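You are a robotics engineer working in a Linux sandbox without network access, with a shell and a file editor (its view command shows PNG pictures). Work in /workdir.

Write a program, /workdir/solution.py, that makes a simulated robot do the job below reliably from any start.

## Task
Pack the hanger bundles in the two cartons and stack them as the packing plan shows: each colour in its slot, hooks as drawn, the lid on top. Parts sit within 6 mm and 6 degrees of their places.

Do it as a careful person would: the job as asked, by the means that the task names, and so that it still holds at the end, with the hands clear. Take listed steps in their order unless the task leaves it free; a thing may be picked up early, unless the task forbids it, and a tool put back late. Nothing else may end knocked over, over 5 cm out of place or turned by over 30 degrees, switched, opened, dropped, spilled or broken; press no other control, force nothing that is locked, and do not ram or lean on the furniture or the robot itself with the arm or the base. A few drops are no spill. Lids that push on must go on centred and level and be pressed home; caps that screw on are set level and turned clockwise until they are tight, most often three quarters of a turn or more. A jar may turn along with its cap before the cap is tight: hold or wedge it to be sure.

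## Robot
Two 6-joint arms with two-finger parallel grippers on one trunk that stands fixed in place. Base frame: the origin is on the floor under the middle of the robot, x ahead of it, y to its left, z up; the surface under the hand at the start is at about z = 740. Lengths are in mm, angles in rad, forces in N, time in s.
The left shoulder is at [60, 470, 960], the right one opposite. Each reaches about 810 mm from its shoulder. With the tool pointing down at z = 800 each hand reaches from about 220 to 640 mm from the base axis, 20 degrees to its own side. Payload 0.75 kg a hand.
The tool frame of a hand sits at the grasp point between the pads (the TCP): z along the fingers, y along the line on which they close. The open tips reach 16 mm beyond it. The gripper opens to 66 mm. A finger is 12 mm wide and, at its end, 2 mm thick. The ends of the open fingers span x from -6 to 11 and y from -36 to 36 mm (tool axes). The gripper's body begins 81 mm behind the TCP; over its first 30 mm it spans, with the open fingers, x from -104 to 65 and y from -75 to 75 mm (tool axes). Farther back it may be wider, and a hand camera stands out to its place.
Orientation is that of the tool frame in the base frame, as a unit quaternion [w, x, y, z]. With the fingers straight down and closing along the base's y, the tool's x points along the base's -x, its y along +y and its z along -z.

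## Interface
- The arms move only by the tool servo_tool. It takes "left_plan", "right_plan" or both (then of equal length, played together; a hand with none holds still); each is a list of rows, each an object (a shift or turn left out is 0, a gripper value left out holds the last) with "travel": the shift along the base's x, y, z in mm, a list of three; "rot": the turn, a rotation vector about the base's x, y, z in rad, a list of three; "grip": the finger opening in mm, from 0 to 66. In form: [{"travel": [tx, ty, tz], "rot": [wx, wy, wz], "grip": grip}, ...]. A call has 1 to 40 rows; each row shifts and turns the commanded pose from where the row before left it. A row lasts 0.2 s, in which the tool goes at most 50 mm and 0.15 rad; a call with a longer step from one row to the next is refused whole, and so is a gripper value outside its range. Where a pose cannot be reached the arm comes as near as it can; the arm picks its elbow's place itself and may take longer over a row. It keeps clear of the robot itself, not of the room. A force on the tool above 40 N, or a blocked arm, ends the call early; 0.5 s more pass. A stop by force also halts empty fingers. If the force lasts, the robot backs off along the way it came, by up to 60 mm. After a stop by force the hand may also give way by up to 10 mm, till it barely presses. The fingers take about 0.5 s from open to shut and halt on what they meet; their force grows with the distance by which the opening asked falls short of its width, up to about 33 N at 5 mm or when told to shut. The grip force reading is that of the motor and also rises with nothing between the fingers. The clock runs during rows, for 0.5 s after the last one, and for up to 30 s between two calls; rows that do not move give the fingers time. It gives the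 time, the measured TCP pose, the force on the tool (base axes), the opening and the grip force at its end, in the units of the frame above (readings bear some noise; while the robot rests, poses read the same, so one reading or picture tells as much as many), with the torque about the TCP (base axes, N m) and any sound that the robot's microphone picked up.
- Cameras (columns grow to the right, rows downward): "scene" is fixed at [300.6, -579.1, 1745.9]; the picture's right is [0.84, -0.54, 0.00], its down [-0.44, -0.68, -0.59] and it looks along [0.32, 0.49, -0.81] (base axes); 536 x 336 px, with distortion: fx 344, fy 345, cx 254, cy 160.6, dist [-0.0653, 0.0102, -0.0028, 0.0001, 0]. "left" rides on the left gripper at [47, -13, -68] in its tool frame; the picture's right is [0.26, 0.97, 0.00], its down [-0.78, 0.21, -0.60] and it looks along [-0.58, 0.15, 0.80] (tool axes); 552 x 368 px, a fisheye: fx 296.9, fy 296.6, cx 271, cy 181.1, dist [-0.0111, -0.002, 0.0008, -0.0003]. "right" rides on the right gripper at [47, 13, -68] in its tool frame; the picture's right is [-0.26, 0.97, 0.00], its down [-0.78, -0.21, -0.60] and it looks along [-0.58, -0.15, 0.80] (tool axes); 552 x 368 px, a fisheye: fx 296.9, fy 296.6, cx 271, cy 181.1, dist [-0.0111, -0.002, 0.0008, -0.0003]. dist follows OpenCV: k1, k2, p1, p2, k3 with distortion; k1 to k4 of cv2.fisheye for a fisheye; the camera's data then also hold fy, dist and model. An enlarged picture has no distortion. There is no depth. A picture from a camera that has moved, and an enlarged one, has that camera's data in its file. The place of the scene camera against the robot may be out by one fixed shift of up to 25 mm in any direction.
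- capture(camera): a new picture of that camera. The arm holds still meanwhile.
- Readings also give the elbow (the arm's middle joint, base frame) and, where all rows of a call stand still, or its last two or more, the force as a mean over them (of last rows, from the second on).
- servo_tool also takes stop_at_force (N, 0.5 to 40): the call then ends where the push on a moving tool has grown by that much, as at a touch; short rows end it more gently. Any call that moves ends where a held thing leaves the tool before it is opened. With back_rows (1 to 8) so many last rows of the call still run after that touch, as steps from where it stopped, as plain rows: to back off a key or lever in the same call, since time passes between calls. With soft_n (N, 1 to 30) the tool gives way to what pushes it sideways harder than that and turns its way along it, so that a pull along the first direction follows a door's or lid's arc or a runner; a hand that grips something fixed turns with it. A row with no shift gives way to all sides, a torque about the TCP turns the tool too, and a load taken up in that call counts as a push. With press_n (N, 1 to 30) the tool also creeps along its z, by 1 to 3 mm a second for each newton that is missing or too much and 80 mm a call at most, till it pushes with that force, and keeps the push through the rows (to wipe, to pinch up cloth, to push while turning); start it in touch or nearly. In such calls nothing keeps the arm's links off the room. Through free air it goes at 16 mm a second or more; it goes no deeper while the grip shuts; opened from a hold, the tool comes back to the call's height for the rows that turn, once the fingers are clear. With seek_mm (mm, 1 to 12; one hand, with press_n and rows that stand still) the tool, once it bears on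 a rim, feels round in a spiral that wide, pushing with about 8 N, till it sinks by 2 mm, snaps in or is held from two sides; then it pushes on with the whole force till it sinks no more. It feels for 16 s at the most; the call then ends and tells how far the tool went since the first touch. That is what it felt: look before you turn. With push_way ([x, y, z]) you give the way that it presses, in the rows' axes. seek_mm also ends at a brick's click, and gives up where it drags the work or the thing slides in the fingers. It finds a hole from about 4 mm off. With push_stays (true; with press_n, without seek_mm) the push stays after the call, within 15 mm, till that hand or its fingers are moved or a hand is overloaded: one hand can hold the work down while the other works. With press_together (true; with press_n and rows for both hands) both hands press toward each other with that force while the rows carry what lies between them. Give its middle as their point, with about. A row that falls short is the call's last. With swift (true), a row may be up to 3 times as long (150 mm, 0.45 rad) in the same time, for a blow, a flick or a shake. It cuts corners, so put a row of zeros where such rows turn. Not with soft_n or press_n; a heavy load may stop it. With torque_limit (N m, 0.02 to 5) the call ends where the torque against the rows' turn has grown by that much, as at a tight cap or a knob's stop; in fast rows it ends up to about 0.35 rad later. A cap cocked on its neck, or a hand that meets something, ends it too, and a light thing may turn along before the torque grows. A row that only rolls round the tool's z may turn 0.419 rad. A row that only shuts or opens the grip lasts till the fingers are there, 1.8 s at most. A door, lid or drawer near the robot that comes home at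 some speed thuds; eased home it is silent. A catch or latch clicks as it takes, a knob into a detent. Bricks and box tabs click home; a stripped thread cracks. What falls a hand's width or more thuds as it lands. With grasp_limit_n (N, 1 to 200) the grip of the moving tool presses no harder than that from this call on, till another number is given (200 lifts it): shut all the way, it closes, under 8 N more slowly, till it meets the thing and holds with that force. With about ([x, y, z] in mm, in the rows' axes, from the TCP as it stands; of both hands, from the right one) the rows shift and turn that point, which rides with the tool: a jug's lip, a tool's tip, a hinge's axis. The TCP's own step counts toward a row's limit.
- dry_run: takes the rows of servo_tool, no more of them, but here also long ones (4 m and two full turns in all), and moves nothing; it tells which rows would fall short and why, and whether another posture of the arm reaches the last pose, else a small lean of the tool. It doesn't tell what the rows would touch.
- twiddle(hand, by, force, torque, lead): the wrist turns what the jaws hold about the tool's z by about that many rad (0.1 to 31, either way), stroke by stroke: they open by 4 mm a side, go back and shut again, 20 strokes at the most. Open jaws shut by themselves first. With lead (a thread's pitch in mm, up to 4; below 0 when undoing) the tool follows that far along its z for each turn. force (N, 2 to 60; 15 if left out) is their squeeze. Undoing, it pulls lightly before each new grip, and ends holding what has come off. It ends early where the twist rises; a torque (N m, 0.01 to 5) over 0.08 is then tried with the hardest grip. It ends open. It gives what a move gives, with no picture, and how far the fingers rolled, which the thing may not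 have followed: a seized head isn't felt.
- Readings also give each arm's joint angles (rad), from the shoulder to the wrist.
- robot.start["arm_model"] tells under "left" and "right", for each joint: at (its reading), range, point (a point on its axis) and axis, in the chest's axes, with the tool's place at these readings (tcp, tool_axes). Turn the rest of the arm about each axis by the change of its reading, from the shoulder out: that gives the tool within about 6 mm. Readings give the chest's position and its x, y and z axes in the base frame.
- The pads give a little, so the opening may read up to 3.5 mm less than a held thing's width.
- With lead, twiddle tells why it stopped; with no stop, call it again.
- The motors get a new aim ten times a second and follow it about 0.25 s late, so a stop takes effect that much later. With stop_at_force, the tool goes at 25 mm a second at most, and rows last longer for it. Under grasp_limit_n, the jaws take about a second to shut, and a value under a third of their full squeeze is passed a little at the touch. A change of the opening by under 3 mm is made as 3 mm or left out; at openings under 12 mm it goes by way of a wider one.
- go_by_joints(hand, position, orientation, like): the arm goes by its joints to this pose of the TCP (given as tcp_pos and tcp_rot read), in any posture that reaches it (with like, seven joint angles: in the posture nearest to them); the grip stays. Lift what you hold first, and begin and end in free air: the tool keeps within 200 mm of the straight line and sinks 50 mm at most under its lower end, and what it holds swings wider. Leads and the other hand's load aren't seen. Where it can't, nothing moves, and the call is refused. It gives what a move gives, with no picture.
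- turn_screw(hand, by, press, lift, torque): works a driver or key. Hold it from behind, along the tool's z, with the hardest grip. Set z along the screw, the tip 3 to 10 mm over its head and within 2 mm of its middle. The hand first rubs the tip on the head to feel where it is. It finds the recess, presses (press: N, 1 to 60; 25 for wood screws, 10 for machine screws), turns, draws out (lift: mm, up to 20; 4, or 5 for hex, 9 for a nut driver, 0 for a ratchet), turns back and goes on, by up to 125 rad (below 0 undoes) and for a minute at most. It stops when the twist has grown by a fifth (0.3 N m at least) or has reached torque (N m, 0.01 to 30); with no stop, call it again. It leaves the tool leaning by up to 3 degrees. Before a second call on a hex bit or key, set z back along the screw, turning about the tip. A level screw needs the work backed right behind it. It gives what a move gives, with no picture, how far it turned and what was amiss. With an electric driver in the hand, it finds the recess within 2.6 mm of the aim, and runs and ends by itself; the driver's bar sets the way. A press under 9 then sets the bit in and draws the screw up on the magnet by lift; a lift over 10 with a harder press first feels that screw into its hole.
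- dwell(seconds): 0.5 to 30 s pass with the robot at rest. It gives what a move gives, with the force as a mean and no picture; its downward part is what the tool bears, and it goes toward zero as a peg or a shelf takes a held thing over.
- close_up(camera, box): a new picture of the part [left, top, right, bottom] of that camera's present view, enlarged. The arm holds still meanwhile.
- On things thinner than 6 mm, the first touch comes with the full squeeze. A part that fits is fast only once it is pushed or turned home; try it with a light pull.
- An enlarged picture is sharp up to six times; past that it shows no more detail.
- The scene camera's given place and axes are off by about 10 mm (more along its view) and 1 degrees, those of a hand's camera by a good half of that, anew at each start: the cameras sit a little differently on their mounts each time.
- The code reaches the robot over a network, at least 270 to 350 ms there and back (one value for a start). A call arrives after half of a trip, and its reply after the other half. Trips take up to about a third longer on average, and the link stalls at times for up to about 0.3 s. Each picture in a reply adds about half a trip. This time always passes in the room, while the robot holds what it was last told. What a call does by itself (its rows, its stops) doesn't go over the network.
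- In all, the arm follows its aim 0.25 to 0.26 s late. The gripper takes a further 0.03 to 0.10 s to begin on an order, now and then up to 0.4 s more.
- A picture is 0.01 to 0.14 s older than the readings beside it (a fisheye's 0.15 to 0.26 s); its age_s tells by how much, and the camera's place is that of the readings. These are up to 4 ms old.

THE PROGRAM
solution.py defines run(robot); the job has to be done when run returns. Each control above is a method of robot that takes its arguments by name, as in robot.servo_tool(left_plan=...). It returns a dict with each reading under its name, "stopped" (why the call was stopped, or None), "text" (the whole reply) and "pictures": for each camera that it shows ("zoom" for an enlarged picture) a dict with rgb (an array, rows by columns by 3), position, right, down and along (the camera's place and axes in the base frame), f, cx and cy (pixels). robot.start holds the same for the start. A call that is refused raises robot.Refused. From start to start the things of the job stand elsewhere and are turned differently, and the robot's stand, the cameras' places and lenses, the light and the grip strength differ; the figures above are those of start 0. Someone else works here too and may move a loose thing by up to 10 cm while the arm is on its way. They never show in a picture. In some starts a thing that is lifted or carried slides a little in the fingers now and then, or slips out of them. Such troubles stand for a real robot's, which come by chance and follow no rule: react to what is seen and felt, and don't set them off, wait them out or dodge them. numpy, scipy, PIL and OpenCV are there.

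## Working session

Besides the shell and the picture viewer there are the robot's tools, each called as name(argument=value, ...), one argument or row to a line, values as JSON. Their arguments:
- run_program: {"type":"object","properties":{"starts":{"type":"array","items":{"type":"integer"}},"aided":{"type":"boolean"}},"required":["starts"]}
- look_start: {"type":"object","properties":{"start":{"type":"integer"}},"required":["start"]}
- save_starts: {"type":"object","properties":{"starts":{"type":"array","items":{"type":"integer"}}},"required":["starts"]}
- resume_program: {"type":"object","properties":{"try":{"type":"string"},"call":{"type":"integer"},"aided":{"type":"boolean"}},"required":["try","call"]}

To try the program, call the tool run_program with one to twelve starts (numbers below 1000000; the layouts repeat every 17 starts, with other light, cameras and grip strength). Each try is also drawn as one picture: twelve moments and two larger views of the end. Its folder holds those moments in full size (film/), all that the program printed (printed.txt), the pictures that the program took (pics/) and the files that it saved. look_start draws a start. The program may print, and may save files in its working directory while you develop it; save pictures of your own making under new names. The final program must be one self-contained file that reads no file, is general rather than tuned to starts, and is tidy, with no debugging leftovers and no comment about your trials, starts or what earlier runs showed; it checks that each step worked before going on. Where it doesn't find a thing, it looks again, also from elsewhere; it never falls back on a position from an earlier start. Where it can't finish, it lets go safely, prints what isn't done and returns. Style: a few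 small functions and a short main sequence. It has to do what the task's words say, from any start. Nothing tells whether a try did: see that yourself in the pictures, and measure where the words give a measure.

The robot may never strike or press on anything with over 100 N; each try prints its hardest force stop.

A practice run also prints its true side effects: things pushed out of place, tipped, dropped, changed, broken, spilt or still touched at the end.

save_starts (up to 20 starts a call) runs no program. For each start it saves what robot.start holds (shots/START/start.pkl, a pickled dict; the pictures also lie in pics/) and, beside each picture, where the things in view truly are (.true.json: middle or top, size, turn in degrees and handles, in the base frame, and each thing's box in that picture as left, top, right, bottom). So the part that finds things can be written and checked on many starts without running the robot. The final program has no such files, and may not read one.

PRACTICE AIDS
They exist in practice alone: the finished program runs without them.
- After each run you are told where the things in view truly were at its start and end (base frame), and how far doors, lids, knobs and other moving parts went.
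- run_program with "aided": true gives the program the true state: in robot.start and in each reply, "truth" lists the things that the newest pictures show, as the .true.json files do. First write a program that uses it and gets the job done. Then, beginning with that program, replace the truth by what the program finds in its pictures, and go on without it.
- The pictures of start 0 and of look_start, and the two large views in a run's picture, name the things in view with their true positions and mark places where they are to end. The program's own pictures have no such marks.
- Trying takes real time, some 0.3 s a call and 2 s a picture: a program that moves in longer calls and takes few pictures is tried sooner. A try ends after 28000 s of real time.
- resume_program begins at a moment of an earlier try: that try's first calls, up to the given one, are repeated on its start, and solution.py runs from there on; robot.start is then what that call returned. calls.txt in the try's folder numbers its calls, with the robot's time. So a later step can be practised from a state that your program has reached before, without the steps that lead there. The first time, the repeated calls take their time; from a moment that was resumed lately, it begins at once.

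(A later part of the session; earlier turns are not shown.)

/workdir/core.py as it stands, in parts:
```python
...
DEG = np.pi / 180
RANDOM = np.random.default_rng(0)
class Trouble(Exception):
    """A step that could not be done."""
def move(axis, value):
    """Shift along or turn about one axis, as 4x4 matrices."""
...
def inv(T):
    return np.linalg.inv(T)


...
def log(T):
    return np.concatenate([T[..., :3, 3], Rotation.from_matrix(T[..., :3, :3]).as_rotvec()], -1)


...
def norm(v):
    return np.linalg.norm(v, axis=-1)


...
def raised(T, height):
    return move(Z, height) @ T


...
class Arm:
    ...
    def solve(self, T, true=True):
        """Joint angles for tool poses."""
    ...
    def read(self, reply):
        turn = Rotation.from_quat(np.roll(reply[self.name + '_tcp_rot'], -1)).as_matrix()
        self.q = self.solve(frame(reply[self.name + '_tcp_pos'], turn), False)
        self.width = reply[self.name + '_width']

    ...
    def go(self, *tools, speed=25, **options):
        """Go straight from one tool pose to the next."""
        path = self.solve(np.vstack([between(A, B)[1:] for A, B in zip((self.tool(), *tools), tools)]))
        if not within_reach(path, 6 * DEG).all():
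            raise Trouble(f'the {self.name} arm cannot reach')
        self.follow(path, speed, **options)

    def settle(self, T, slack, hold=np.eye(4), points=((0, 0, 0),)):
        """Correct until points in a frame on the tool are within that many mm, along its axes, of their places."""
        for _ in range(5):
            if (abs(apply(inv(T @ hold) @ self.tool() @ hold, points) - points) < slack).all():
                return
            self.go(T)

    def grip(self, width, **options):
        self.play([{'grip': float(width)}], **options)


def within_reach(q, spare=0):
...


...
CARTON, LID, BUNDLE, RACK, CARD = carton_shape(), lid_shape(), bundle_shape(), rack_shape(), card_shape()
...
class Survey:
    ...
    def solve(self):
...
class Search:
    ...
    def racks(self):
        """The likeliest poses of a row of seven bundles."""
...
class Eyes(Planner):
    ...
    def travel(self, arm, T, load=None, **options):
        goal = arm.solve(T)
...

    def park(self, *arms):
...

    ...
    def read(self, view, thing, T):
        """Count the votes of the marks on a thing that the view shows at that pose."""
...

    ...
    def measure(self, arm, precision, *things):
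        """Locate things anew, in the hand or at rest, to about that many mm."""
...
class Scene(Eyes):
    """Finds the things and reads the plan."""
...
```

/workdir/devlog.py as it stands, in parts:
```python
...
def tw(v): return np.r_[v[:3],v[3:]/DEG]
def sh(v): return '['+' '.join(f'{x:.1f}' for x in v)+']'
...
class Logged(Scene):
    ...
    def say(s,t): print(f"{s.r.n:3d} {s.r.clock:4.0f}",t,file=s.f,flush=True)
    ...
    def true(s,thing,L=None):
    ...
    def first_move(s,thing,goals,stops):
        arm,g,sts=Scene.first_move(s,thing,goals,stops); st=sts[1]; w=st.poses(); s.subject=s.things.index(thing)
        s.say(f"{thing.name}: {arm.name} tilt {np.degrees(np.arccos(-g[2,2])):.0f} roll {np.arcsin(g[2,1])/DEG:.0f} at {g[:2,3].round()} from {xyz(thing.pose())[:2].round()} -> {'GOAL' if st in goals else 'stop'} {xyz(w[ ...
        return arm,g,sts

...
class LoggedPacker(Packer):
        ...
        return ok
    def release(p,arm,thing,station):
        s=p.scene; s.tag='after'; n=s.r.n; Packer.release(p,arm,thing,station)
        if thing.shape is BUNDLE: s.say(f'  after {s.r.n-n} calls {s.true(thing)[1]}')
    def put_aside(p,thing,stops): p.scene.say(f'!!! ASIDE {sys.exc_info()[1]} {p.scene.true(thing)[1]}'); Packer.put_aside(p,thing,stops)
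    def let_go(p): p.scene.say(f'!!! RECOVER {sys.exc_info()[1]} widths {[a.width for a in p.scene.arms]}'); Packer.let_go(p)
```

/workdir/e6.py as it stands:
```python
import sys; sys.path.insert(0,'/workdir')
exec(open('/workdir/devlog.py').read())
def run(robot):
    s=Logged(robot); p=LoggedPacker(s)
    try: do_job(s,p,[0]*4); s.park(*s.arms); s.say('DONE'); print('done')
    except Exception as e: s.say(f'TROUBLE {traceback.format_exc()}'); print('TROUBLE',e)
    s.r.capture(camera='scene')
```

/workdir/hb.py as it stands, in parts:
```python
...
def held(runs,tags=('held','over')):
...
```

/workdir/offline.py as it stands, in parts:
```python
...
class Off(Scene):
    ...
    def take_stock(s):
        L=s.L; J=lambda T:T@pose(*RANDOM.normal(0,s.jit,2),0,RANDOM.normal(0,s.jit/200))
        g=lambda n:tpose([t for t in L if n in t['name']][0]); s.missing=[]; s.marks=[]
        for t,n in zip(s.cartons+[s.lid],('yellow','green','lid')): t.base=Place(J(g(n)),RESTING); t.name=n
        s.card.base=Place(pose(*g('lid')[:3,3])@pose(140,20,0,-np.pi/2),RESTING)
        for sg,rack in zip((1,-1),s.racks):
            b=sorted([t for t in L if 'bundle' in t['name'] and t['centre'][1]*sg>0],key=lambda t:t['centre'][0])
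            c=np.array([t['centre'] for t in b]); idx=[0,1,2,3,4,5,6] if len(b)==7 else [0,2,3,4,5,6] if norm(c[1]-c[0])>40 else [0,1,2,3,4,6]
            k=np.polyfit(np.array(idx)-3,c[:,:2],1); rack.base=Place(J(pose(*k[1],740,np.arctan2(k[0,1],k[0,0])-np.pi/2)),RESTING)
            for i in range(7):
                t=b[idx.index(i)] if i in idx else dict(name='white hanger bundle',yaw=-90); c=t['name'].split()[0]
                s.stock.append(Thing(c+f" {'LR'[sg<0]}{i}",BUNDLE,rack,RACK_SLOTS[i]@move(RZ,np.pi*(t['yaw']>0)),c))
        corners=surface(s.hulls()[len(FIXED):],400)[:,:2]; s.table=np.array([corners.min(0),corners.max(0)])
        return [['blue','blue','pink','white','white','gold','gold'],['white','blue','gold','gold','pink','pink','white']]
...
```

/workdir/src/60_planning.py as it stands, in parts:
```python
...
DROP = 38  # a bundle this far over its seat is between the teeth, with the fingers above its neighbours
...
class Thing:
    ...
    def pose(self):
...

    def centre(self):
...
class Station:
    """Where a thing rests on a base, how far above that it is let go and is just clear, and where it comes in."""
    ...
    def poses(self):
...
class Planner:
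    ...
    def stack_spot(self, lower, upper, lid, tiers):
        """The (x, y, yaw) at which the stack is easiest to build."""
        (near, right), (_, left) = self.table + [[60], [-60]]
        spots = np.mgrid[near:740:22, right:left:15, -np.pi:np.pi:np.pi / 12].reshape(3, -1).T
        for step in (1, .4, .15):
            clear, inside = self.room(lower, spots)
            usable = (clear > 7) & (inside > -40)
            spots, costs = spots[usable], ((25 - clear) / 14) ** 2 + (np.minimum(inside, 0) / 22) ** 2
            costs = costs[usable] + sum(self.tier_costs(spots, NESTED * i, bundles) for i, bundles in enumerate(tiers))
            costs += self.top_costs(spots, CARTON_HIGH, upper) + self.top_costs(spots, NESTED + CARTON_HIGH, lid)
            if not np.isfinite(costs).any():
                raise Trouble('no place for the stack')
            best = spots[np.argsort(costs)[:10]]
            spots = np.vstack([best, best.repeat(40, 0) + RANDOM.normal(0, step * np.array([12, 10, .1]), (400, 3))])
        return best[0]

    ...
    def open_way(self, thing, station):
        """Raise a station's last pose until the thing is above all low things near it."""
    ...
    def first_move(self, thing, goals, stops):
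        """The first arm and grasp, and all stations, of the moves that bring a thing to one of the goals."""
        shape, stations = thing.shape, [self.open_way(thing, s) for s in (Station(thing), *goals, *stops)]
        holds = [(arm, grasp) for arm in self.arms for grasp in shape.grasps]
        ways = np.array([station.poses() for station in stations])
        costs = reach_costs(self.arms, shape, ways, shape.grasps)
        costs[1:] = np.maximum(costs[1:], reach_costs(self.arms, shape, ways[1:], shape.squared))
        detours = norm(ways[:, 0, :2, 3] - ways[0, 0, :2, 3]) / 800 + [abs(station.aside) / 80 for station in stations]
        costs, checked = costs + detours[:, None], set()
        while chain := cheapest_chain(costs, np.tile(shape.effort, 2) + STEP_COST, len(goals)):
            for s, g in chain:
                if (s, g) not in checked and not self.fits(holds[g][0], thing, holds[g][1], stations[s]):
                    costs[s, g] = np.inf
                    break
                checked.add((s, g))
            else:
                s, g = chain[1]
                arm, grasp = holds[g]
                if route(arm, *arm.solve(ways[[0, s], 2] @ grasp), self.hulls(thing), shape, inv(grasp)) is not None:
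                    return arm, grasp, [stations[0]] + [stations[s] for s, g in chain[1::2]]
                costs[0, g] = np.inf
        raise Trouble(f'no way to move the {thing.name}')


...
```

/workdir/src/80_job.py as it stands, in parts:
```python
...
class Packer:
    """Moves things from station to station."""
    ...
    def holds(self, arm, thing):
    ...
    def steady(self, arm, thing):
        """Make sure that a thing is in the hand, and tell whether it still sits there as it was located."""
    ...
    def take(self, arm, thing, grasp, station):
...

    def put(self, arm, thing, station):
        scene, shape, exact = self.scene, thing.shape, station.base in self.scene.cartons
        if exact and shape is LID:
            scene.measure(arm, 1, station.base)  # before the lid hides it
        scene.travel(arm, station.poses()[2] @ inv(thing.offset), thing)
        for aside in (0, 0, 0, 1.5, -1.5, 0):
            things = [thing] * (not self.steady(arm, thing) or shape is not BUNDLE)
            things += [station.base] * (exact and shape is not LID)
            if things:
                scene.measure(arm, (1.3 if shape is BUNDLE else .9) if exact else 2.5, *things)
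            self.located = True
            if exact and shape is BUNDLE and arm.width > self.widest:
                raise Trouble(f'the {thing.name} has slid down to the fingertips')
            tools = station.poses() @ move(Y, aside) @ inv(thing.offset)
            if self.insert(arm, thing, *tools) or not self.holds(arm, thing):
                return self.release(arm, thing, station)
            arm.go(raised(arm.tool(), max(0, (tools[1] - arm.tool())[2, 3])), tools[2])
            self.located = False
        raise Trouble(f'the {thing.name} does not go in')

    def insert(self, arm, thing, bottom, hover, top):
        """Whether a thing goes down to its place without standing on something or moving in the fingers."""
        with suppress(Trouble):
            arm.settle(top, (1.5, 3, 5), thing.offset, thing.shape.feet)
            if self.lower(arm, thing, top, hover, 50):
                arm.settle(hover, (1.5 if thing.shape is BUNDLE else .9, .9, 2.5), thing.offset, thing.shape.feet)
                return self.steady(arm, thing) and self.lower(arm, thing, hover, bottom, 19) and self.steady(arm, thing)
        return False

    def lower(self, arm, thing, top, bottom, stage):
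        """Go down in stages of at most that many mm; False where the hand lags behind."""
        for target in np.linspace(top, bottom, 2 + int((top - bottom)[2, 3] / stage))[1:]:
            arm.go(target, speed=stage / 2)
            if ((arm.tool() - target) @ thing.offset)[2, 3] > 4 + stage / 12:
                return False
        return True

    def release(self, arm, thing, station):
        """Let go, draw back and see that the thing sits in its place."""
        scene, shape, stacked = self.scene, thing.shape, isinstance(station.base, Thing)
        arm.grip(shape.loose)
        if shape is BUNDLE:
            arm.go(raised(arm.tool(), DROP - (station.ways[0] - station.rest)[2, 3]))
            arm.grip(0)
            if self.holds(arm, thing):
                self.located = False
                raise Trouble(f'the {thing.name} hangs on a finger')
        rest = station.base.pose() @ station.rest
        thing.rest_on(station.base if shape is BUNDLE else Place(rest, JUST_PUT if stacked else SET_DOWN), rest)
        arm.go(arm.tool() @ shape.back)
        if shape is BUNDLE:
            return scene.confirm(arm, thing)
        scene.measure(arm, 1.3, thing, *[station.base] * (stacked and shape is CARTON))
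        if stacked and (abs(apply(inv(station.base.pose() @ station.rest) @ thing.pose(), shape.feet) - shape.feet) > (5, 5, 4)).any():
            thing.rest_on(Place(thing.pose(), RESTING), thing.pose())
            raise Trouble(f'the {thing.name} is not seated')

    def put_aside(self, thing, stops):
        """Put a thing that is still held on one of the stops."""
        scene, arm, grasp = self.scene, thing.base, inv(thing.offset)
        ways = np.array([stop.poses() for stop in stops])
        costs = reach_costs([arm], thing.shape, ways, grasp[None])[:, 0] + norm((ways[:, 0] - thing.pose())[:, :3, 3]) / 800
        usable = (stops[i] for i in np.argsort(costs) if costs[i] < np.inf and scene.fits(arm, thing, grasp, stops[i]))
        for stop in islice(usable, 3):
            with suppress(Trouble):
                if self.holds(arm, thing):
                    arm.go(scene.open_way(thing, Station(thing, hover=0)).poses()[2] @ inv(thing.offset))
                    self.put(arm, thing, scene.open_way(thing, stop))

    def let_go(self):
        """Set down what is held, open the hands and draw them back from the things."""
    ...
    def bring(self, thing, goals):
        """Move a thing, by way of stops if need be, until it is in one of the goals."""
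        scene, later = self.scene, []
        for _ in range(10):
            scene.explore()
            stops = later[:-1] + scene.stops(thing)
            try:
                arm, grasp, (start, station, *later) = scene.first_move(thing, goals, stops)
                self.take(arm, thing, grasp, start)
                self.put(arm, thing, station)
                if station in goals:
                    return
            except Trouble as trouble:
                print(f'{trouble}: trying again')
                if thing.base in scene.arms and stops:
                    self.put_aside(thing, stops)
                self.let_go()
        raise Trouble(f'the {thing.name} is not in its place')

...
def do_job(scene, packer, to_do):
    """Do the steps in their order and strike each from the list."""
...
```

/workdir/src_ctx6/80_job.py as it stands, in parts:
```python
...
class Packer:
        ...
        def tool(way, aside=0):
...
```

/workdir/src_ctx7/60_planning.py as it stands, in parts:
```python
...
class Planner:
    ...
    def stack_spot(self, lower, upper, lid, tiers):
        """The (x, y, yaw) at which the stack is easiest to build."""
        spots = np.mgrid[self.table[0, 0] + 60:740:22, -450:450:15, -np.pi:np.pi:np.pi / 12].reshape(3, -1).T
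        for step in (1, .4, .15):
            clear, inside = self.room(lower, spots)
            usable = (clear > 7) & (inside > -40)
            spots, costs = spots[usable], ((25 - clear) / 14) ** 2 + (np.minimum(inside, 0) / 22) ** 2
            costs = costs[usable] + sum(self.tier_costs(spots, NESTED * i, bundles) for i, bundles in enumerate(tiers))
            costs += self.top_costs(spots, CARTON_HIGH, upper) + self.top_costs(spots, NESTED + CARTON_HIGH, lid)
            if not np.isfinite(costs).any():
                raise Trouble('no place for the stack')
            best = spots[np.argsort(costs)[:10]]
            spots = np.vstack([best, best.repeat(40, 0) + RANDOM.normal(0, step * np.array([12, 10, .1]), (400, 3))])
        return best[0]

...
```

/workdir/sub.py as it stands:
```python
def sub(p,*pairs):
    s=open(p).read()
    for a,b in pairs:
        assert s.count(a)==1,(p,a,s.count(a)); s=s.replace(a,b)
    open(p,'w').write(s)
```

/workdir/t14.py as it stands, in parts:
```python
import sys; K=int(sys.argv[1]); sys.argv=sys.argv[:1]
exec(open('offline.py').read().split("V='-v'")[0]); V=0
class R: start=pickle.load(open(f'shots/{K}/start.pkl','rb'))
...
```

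```bash
cd /workdir && export OMP_NUM_THREADS=1 && cat > /tmp/ed.py <<'EOF'
from sub import sub
sub('src/60_planning.py',
("""        (near, right), (_, left) = self.table + [[60], [-60]]
        spots = np.mgrid[near:740:22, right:left:15, -np.pi:np.pi:np.pi / 12].reshape(3, -1).T
""","""        spots = np.mgrid[self.table[0, 0] + 60:740:22, -450:450:15, -np.pi:np.pi:np.pi / 12].reshape(3, -1).T
"""),
("""        raise Trouble(f'no way to move the {thing.name}')
""","""
    def next_move(self, thing, goals, stops):
        \"\"\"A thing with its first move or, if it has none, a bundle that can clear a slot for it by changing racks.\"\"\"
        if found := self.first_move(thing, goals, stops):
            return thing, *found
        for other in sorted(self.things, key=lambda other: norm(other.centre())):
            if other.shape is BUNDLE and other.base is thing.base:
                if found := self.first_move(other, [stop for stop in self.stops(other) if stop.base is not thing.base], []):
                    return other, *found
        raise Trouble(f'no way to move the {thing.name}')
"""),
('of the moves that bring a thing to one of the goals."""','of the moves that bring a thing to a goal; or None."""'))
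s=open('src/80_job.py').read()
a,b=s.index("    def put(self"),s.index("    def lower(")
s=s[:a]+'''    def put(self, arm, thing, station):
        scene, shape, exact = self.scene, thing.shape, station.base in self.scene.cartons
        if exact and shape is LID:
            scene.measure(arm, 1, station.base)  # before the lid hides it
        scene.travel(arm, station.poses()[2] @ inv(thing.offset), thing)
        for _ in range(6):
            things = [thing] * (not self.steady(arm, thing) or shape is not BUNDLE)
            things += [station.base] * (exact and shape is not LID)
            if things:
                scene.measure(arm, (1.3 if shape is BUNDLE else .9) if exact else 2.5, *things)
            self.located, tools = True, station.poses() @ inv(thing.offset)
            if exact and shape is BUNDLE and arm.width > self.widest or not within_reach(arm.solve(tools), 4 * DEG).all():
                raise Trouble(f'the {thing.name} has slid in the fingers')
            if self.insert(arm, thing, *tools):
                self.release(arm, thing, station)
            if not self.holds(arm, thing):
                return self.leave(arm, thing, station)
            arm.go(raised(arm.tool(), max(0, (tools[1] - arm.tool())[2, 3])), tools[2])
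            self.located = False
        raise Trouble(f'the {thing.name} does not go in')

    def insert(self, arm, thing, bottom, hover, top):
        """Whether a thing goes down to its place without standing on something or moving in the fingers."""
        with suppress(Trouble):
            arm.settle(top, (1.5, 3, 5), thing.offset, thing.shape.feet)
            if self.lower(arm, thing, top, hover, 50):
                arm.settle(hover, (1.5 if thing.shape is BUNDLE else .9, .9, 2.5), thing.offset, thing.shape.feet)
                if self.steady(arm, thing):
                    if thing.shape is BUNDLE:
                        self.wiggle(arm, thing, hover)
                    return self.lower(arm, thing, hover, bottom, 19) and self.steady(arm, thing)
        return False

    def wiggle(self, arm, thing, hover, sway=2):
        """Sink past the tips of the teeth from side to side, so that a bundle finds its slot."""
        depths = np.linspace(5, 13, 11)
        swayed = raised(hover, -depths) @ thing.offset @ move(Y, sway * (-1) ** np.arange(11)) @ inv(thing.offset)
        arm.go(*swayed, speed=3)

'''+s[b:]
a,b=s.index("    def release(self"),s.index("        rest = station.base.pose() @ station.rest")
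s=s[:a]+'''    def release(self, arm, thing, station):
        """Open the fingers; shut them again just above a bundle, which may have stayed between them."""
        arm.grip(thing.shape.loose)
        if thing.shape is BUNDLE:
            arm.go(raised(arm.tool(), DROP - (station.ways[0] - station.rest)[2, 3]))
            arm.grip(0)

    def leave(self, arm, thing, station):
        """Draw back and see that the thing sits in its place."""
        scene, shape, stacked = self.scene, thing.shape, isinstance(station.base, Thing)
'''+s[b:]
open('src/80_job.py','w').write(s)
sub('src/80_job.py',
("""        for target in np.linspace(top, bottom, 2 + int((top - bottom)[2, 3] / stage))[1:]:
""","""        for target in np.linspace(top, bottom, 2 + int((top - bottom)[2, 3] / stage))[1:]:
"""),
("""        for stop in islice(usable, 3):
            with suppress(Trouble):
                if self.holds(arm, thing):
                    arm.go(scene.open_way(thing, Station(thing, hover=0)).poses()[2] @ inv(thing.offset))
                    self.put(arm, thing, scene.open_way(thing, stop))
""","""        for stop in islice(usable, 3):
            if self.holds(arm, thing):
                with suppress(Trouble):
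                    arm.go(scene.open_way(thing, Station(thing, hover=0)).poses()[2] @ inv(thing.offset))
                with suppress(Trouble):
                    self.put(arm, thing, scene.open_way(thing, stop))
"""),
("""            stops = later[:-1] + scene.stops(thing)
            try:
                arm, grasp, (start, station, *later) = scene.first_move(thing, goals, stops)
                self.take(arm, thing, grasp, start)
                self.put(arm, thing, station)
                if station in goals:
                    return
            except Trouble as trouble:
                print(f'{trouble}: trying again')
                if thing.base in scene.arms and stops:
                    self.put_aside(thing, stops)
                self.let_go()
""","""            moved, arm, grasp, (start, station, *later) = scene.next_move(thing, goals, later[:-1] + scene.stops(thing))
            try:
                self.take(arm, moved, grasp, start)
                self.put(arm, moved, station)
                if station in goals:
                    return
            except Trouble as trouble:
                print(f'{trouble}: trying again')
                if self.holds(arm, moved):
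                    self.put_aside(arm, moved)
                self.let_go()
"""),
("""    def put_aside(self, thing, stops):
        \"\"\"Put a thing that is still held on one of the stops.\"\"\"
        scene, arm, grasp = self.scene, thing.base, inv(thing.offset)
""","""    def put_aside(self, arm, thing):
        \"\"\"Put a thing that is still held on a stop.\"\"\"
        scene, grasp, stops = self.scene, inv(thing.offset), self.scene.stops(thing)
"""))
EOF
PYTHONPATH=. python3 /tmp/ed.py && sed -n '/def put_aside/,/def pack/p' src/80_job.py
```

```text
    def put_aside(self, arm, thing):
        """Put a thing that is still held on a stop."""
        scene, grasp, stops = self.scene, inv(thing.offset), self.scene.stops(thing)
        ways = np.array([stop.poses() for stop in stops])
        costs = reach_costs([arm], thing.shape, ways, grasp[None])[:, 0] + norm((ways[:, 0] - thing.pose())[:, :3, 3]) / 800
        usable = (stops[i] for i in np.argsort(costs) if costs[i] < np.inf and scene.fits(arm, thing, grasp, stops[i]))
        for stop in islice(usable, 3):
            if self.holds(arm, thing):
                with suppress(Trouble):
                    arm.go(scene.open_way(thing, Station(thing, hover=0)).poses()[2] @ inv(thing.offset))
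                with suppress(Trouble):
                    self.put(arm, thing, scene.open_way(thing, stop))

    def let_go(self):
        """Set down what is held, open the hands and draw them back from the things."""
        for arm in self.scene.arms:
            for thing in self.scene.things:
                if self.holds(arm, thing):
                    arm.play([{'travel': [0, 0, -10]}] * 40, stop_at_force=12)
                if thing.base is arm:
                    thing.rest_on(Place(thing.pose(), RESTING), thing.pose())
                    thing.misses = LOST
            if arm.width < BUNDLE.loose:
                arm.grip(BUNDLE.wide)
            if gaps(arm.tool()[:3, 3], self.scene.hulls()) < 10:
                with suppress(Trouble):
                    arm.go(arm.tool() @ CARTON.back)

    def bring(self, thing, goals):
        """Move a thing, by way of stops if need be, until it is in one of the goals."""
        scene, later = self.scene, []
        for _ in range(10):
            scene.explore()
            moved, arm, grasp, (start, station, *later) = scene.next_move(thing, goals, later[:-1] + scene.stops(thing))
            try:
                self.take(arm, moved, grasp, start)
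                self.put(arm, moved, station)
                if station in goals:
                    return
            except Trouble as trouble:
                print(f'{trouble}: trying again')
                if self.holds(arm, moved):
                    self.put_aside(arm, moved)
                self.let_go()
        raise Trouble(f'the {thing.name} is not in its place')

    def pack(self, carton, bundles):
```

```bash
cd /workdir && export OMP_NUM_THREADS=1 && cat > /tmp/ed.py <<'EOF'
from sub import sub
sub('src/80_job.py',
("""            moved, arm, grasp, (start, station, *later) = scene.next_move(thing, goals, later[:-1] + scene.stops(thing))
            try:
""","""            try:
                moved, arm, grasp, (start, station, *later) = scene.next_move(thing, goals, later[:-1] + scene.stops(thing))
"""),
("""                if self.holds(arm, moved):
                    self.put_aside(arm, moved)
""","""                for held in scene.things:
                    if held.base in scene.arms:
                        self.put_aside(held.base, held)
"""),
("ways = np.array([stop.poses() for stop in stops])","ways = np.reshape([stop.poses() for stop in stops], (-1, 3, 4, 4))"),
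("""                    if thing.shape is BUNDLE:
                        self.wiggle(arm, thing, hover)
                    return self.lower(arm, thing, hover, bottom, 19) and""","""                    entered = self.wiggle(arm, thing, hover) if thing.shape is BUNDLE else hover
                    return self.lower(arm, thing, entered, bottom, 19) and"""),
("""        arm.go(*swayed, speed=3)
""","""        arm.go(*swayed, raised(hover, -14), speed=3)
        return raised(hover, -14)
"""))
sub('devlog.py',
("arm,g,sts=Scene.first_move(s,thing,goals,stops); st","found=Scene.first_move(s,thing,goals,stops)\n        if not found: return s.say(f'!! no way for {thing.name}')\n        arm,g,sts=found; st"),
("    def release(p,arm,thing,station):\n        s=p.scene; s.tag='after'; n=s.r.n; Packer.release(p,arm,thing,station)",
"""    def release(p,arm,thing,station):
        Packer.release(p,arm,thing,station)
        if p.holds(arm,thing): p.scene.say(f'  !! HANGS w {arm.width} {p.scene.true(thing)[1]}')
    def wiggle(p,arm,thing,hover,*a):
        s=p.scene; T=Packer.wiggle(p,arm,thing,hover,*a); s.say(f"  wiggled{a} to {sh(tw(log(inv(T@thing.offset)@thing.pose())))} f {s.r.last[arm.name+'_force']} {s.true(thing)[1]}"); return T
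    def leave(p,arm,thing,station):
        s=p.scene; s.tag='after'; n=s.r.n; Packer.leave(p,arm,thing,station)"""),
("def put_aside(p,thing,stops): p.scene.say(f'!!! ASIDE {sys.exc_info()[1]} {p.scene.true(thing)[1]}'); Packer.put_aside(p,thing,stops)",
 "def put_aside(p,arm,thing): p.scene.say(f'!!! ASIDE {sys.exc_info()[1]} {p.scene.true(thing)[1]}'); Packer.put_aside(p,arm,thing)"))
sub('offline.py',
("arm,g,sts=Scene.first_move(s,thing,goals,stops); st","found=Scene.first_move(s,thing,goals,stops)\n        if not found: return print('   no way',thing.name)\n        arm,g,sts=found; st"),
("for i in range(7):","for i in range(7)[::-1 if '-r' in sys.argv else 1]:"))
EOF
PYTHONPATH=. python3 /tmp/ed.py && python3 build.py && python3 offline.py 7 -v -v -r | cut -c1-150 | tail -19
cat > e7.py <<'EOF'
import sys; sys.path.insert(0,'/workdir')
exec(open('/workdir/devlog.py').read())
class Trial(LoggedPacker):
    k=0; sway=2
    def put(p,arm,thing,station): p.exact=station.base in p.scene.cartons; p.left=5; LoggedPacker.put(p,arm,thing,station)
    def wiggle(p,arm,thing,hover): return LoggedPacker.wiggle(p,arm,thing,hover,p.sway)
    def insert(p,arm,thing,bottom,hover,top):
        s=p.scene
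        while p.exact and thing.shape is BUNDLE and p.left>0:
            p.left-=1; p.k+=1; p.sway=(1.5,2.5)[p.k%2]; e=RANDOM.choice([-1.5,0,1.5]); s.say(f'TRIAL sway {p.sway} err {e}')
            D=thing.offset@pose(0,e)@inv(thing.offset)
            if not LoggedPacker.insert(p,arm,thing,bottom@D,hover@D,top): return False
            arm.go(hover,top)
            if not p.steady(arm,thing): return False
            s.measure(arm,1.3,[c for c in s.cartons if norm((c.pose()-thing.pose())[:2,3])<150][-1]); bottom,hover,top=p.station.poses()@inv(thing.offset)
        p.sway=2; return LoggedPacker.insert(p,arm,thing,bottom,hover,top)
_put=Trial.put
def put(p,arm,thing,station): p.station=station; _put(p,arm,thing,station)
Trial.put=put
def run(robot):
    s=Logged(robot); p=Trial(s)
    try: do_job(s,p,[0]*4); s.park(*s.arms); s.say('DONE'); print('done')
    except Exception as e: s.say(f'TROUBLE {traceback.format_exc()}'); print('TROUBLE',e)
    s.r.capture(camera='scene')
EOF
python3 build.py e7.py
```

```text
   blue R0: right tilt 28 roll 0 at [ 4. -0.] -> GOAL [ 638. -278.  791. -170.] aside 0 up 68,120 (0.2s)
   blue R4: right tilt 28 roll 0 at [ 4. -0.] -> GOAL [ 642. -302.  791. -170.] aside 0 up 68,120 (0.2s)
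   green: right tilt 0 roll 0 at [136.   3.] -> GOAL [ 629. -230.  883. -170.] aside 0 up 32,26 (0.7s)
   no way white L5
   pink L0: right tilt 41 roll 0 at [ 7. -0.] -> GOAL [ 344. -277.  741.  -96.] aside 0 up 144,68 (0.1s)
   white L5: left tilt 0 roll 0 at [3. 0.] -> stop [262. 148. 741. -80.] aside 0 up 144,148 (0.1s)
   white L5: right tilt 46 roll 0 at [ 8. -0.] -> GOAL [ 642. -302.  935. -170.] aside 0 up 144,120 (0.2s)
   blue L4: left tilt 0 roll 0 at [3. 0.] -> stop [262. 148. 741. -80.] aside 0 up 144,148 (0.1s)
   blue L4: right tilt 46 roll 0 at [ 8. -0.] -> GOAL [ 638. -278.  935. -170.] aside 0 up 144,120 (0.1s)
   gold L2: right tilt 46 roll 0 at [ 8. -0.] -> GOAL [ 633. -254.  935. -170.] aside 0 up 144,120 (0.3s)
   gold L1: left tilt 0 roll 0 at [-3.  0.] -> stop [291. 153. 741. -80.] aside 0 up 68,68 (0.5s)
   gold L1: right tilt 46 roll 0 at [ 8. -0.] -> GOAL [ 629. -230.  935. -170.] aside 0 up 68,120 (0.3s)
   pink L6: left tilt 0 roll 0 at [3. 0.] -> stop [291. 153. 741. -80.] aside 0 up 68,68 (0.8s)
   pink L6: right tilt 51 roll 0 at [ 9. -0.] -> GOAL [ 625. -206.  935. -170.] aside 0 up 68,120 (0.4s)
   pink L0: right tilt 51 roll 0 at [ 9. -0.] -> GOAL [ 620. -182.  935. -170.] aside 0 up 68,120 (1.1s)
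   white L3: right tilt 51 roll 0 at [ 9. -0.] -> GOAL [ 616. -158.  935. -170.] aside 0 up 68,120 (0.3s)
   lid: left tilt 35 roll 0 at [3. 0.] -> stop [405. -47. 740.   6.] aside 0 up 32,32 (0.6s)
   lid: right tilt 47 roll 0 at [2. 0.] -> GOAL [ 629. -230. 1013.   10.] aside 0 up 32,40 (1.2s)
7 ok 18s rows 2639 calls 403 moves 24
```

run_program(
  starts=[38,40,41,43],
  aided=true,
)

```text
start 38: the program ran to its end; ended at 5036 s after 2515 calls; force stops 0; side effects: none; picture: runs/021_start38/film.png
truly, at the start (base frame, mm): yellow banded carton middle [584.0, 103.0, 816.0], turned -2.0 degrees; green banded carton middle [753.0, -178.0, 816.0], turned -77.0 degrees; carton lid middle [703.0, 407.0, 765.0], turned -82.0 degrees; gold hanger bundle middle [430.0, -251.0, 808.0], turned -83.0 degrees; gold hanger bundle middle [417.0, 370.0, 808.0], turned -94.0 degrees; white hanger bundle middle [517.0, -241.0, 808.0], turned -83.0 degrees; white hanger bundle middle [504.0, 363.0, 808.0], turned 86.0 degrees; pink hanger bundle middle [359.0, 374.0, 808.0], turned -94.0 degrees; blue hanger bundle middle [373.0, -258.0, 808.0], turned -83.0 degrees; blue hanger bundle middle [488.0, -244.0, 808.0], turned -83.0 degrees; white hanger bundle middle [446.0, 367.0, 808.0], turned -94.0 degrees; pink hanger bundle middle [545.0, -238.0, 808.0], turned -83.0 degrees; pink hanger bundle middle [533.0, 361.0, 808.0], turned -94.0 degrees; gold hanger bundle middle [388.0, 372.0, 808.0], turned 86.0 degrees; gold hanger bundle middle [459.0, -248.0, 808.0], turned 97.0 degrees; blue hanger bundle middle [475.0, 365.0, 808.0], turned -94.0 degrees
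truly, at the end (base frame, mm): yellow banded carton middle [419.0, 45.0, 816.0], turned -93.0 degrees; green banded carton middle [419.0, 44.0, 960.0], turned -93.0 degrees; carton lid middle [419.0, 46.0, 1039.0], turned -93.0 degrees; bundle holder middle [446.0, 367.0, 766.0], turned -94.0 degrees
the blue bundle is not seen where it should be: trying again
the blue bundle is not seen where it should be: trying again
the blue bundle is not seen where it should be: trying again
the blue bundle is not seen where it should be: trying again
the white bundle has slid in the fingers: trying again
the blue bundle has slid in the fingers: trying again
the pink bundle has slid in the fingers: trying again
the pink bundle has slid in the fingers: trying again
the pink bundle has slid in the fingers: trying again
the white bundle has slid in the fingers: trying again
done

start 40: the program ran to its end; ended at 3663 s after 1888 calls; force stops 0; side effects: none; picture: runs/021_start40/film.png
truly, at the start (base frame, mm): yellow banded carton middle [537.0, 116.0, 816.0], turned -14.0 degrees; green banded carton middle [755.0, -236.0, 816.0], turned -59.0 degrees; carton lid middle [705.0, 433.0, 765.0], turned -91.0 degrees; gold hanger bundle middle [409.0, -195.0, 808.0], turned -96.0 degrees; gold hanger bundle middle [428.0, 415.0, 808.0], turned -97.0 degrees; white hanger bundle middle [495.0, -205.0, 808.0], turned -96.0 degrees; white hanger bundle middle [514.0, 404.0, 808.0], turned 83.0 degrees; pink hanger bundle middle [370.0, 422.0, 808.0], turned -97.0 degrees; blue hanger bundle middle [351.0, -189.0, 808.0], turned -96.0 degrees; blue hanger bundle middle [466.0, -202.0, 808.0], turned -96.0 degrees; white hanger bundle middle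 [456.0, 411.0, 808.0], turned -97.0 degrees; pink hanger bundle middle [524.0, -208.0, 808.0], turned -96.0 degrees; pink hanger bundle middle [543.0, 400.0, 808.0], turned -97.0 degrees; gold hanger bundle middle [399.0, 418.0, 808.0], turned 83.0 degrees; gold hanger bundle middle [438.0, -198.0, 808.0], turned 84.0 degrees; blue hanger bundle middle [485.0, 407.0, 808.0], turned -97.0 degrees
truly, at the end (base frame, mm): yellow banded carton middle [408.0, 77.0, 816.0], turned -98.0 degrees; green banded carton middle [408.0, 77.0, 960.0], turned -99.0 degrees; carton lid middle [408.0, 77.0, 1039.0], turned -98.0 degrees; bundle holder middle [456.0, 411.0, 766.0], turned -97.0 degrees
the blue bundle has slid in the fingers: trying again
the blue bundle does not go in: trying again
the blue bundle has slid in the fingers: trying again
the blue bundle has slid in the fingers: trying again
the right arm was stopped: stopped in row 11 (right hand): the held thing left the tool; the commanded pose is now the measured one: trying again
the pink bundle is not seen where it should be: trying again
done

start 41: the program ran to its end; ended at 3097 s after 1637 calls; force stops 0; side effects: none; picture: runs/021_start41/film.png
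truly, at the start (base frame, mm): yellow banded carton middle [660.0, -105.0, 816.0], turned 11.0 degrees; green banded carton middle [688.0, -475.0, 816.0], turned -145.0 degrees; carton lid middle [597.0, 217.0, 765.0], turned -91.0 degrees; gold hanger bundle middle [316.0, -275.0, 808.0], turned -96.0 degrees; gold hanger bundle middle [319.0, 158.0, 808.0], turned -80.0 degrees; white hanger bundle middle [402.0, -283.0, 808.0], turned -96.0 degrees; white hanger bundle middle [405.0, 172.0, 808.0], turned 100.0 degrees; pink hanger bundle middle [262.0, 148.0, 808.0], turned -80.0 degrees; blue hanger bundle middle [258.0, -269.0, 808.0], turned -96.0 degrees; blue hanger bundle middle [373.0, -280.0, 808.0], turned -96.0 degrees; white hanger bundle middle [348.0, 163.0, 808.0], turned -80.0 degrees; pink hanger bundle middle [431.0, -286.0, 808.0], turned -96.0 degrees; pink hanger bundle middle [434.0, 177.0, 808.0], turned -80.0 degrees; gold hanger bundle middle [291.0, 153.0, 808.0], turned 100.0 degrees; gold hanger bundle middle [344.0, -277.0, 808.0], turned 84.0 degrees; blue hanger bundle middle [377.0, 168.0, 808.0], turned -80.0 degrees
truly, at the end (base frame, mm): yellow banded carton middle [628.0, -229.0, 816.0], turned -165.0 degrees; green banded carton middle [628.0, -230.0, 960.0], turned -165.0 degrees; carton lid middle [597.0, 217.0, 765.0], turned -91.0 degrees; gold hanger bundle middle [633.0, -254.0, 961.0], turned -165.0 degrees; white hanger bundle middle [645.0, -300.0, 961.0], turned -165.0 degrees; pink hanger bundle middle [621.0, -207.0, 961.0], turned -165.0 degrees; gold hanger bundle middle [626.0, -230.0, 961.0], turned -165.0 degrees; blue hanger bundle middle [642.0, -275.0, 961.0], turned -164.0 degrees; bundle holder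 middle [344.0, -277.0, 766.0], turned -96.0 degrees
the white bundle has slid in the fingers: trying again
the white bundle is not in its slot: trying again
the white bundle is not in the hand: trying again
the white bundle is not in the hand: trying again
the white bundle is not in the hand: trying again
the white bundle is not in the hand: trying again
the white bundle is not in the hand: trying again
the white bundle is not in the hand: trying again
the white bundle is not in the hand: trying again
the white bundle is not in the hand: trying again
the white bundle is not in the hand: trying again
TROUBLE the white bundle is not in its place

start 43: the program ran to its end; ended at 3980 s after 2046 calls; force stops 0; side effects: none; picture: runs/021_start43/film.png
truly, at the start (base frame, mm): yellow banded carton middle [572.0, -22.0, 816.0], turned -165.0 degrees; green banded carton middle [705.0, -400.0, 816.0], turned -81.0 degrees; carton lid middle [694.0, 310.0, 765.0], turned -91.0 degrees; gold hanger bundle middle [422.0, -299.0, 808.0], turned -92.0 degrees; gold hanger bundle middle [419.0, 275.0, 808.0], turned -96.0 degrees; white hanger bundle middle [509.0, -302.0, 808.0], turned -92.0 degrees; white hanger bundle middle [505.0, 266.0, 808.0], turned 84.0 degrees; pink hanger bundle middle [361.0, 281.0, 808.0], turned -96.0 degrees; blue hanger bundle middle [364.0, -296.0, 808.0], turned -92.0 degrees; blue hanger bundle middle [480.0, -301.0, 808.0], turned -92.0 degrees; white hanger bundle middle [448.0, 272.0, 808.0], turned -96.0 degrees; pink hanger bundle middle [538.0, -303.0, 808.0], turned -92.0 degrees; pink hanger bundle middle [534.0, 264.0, 808.0], turned -96.0 degrees; gold hanger bundle middle [390.0, 278.0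, 808.0], turned 84.0 degrees; gold hanger bundle middle [451.0, -300.0, 808.0], turned 88.0 degrees; blue hanger bundle middle [477.0, 269.0, 808.0], turned -96.0 degrees
truly, at the end (base frame, mm): yellow banded carton middle [398.0, -3.0, 816.0], turned -89.0 degrees; green banded carton middle [397.0, -2.0, 960.0], turned -89.0 degrees; carton lid middle [397.0, -2.0, 1039.0], turned -89.0 degrees
the blue bundle has slid in the fingers: trying again
the blue bundle does not go in: trying again
the gold bundle is not seen where it should be: trying again
the gold bundle does not go in: trying again
the white bundle does not go in: trying again
done
```

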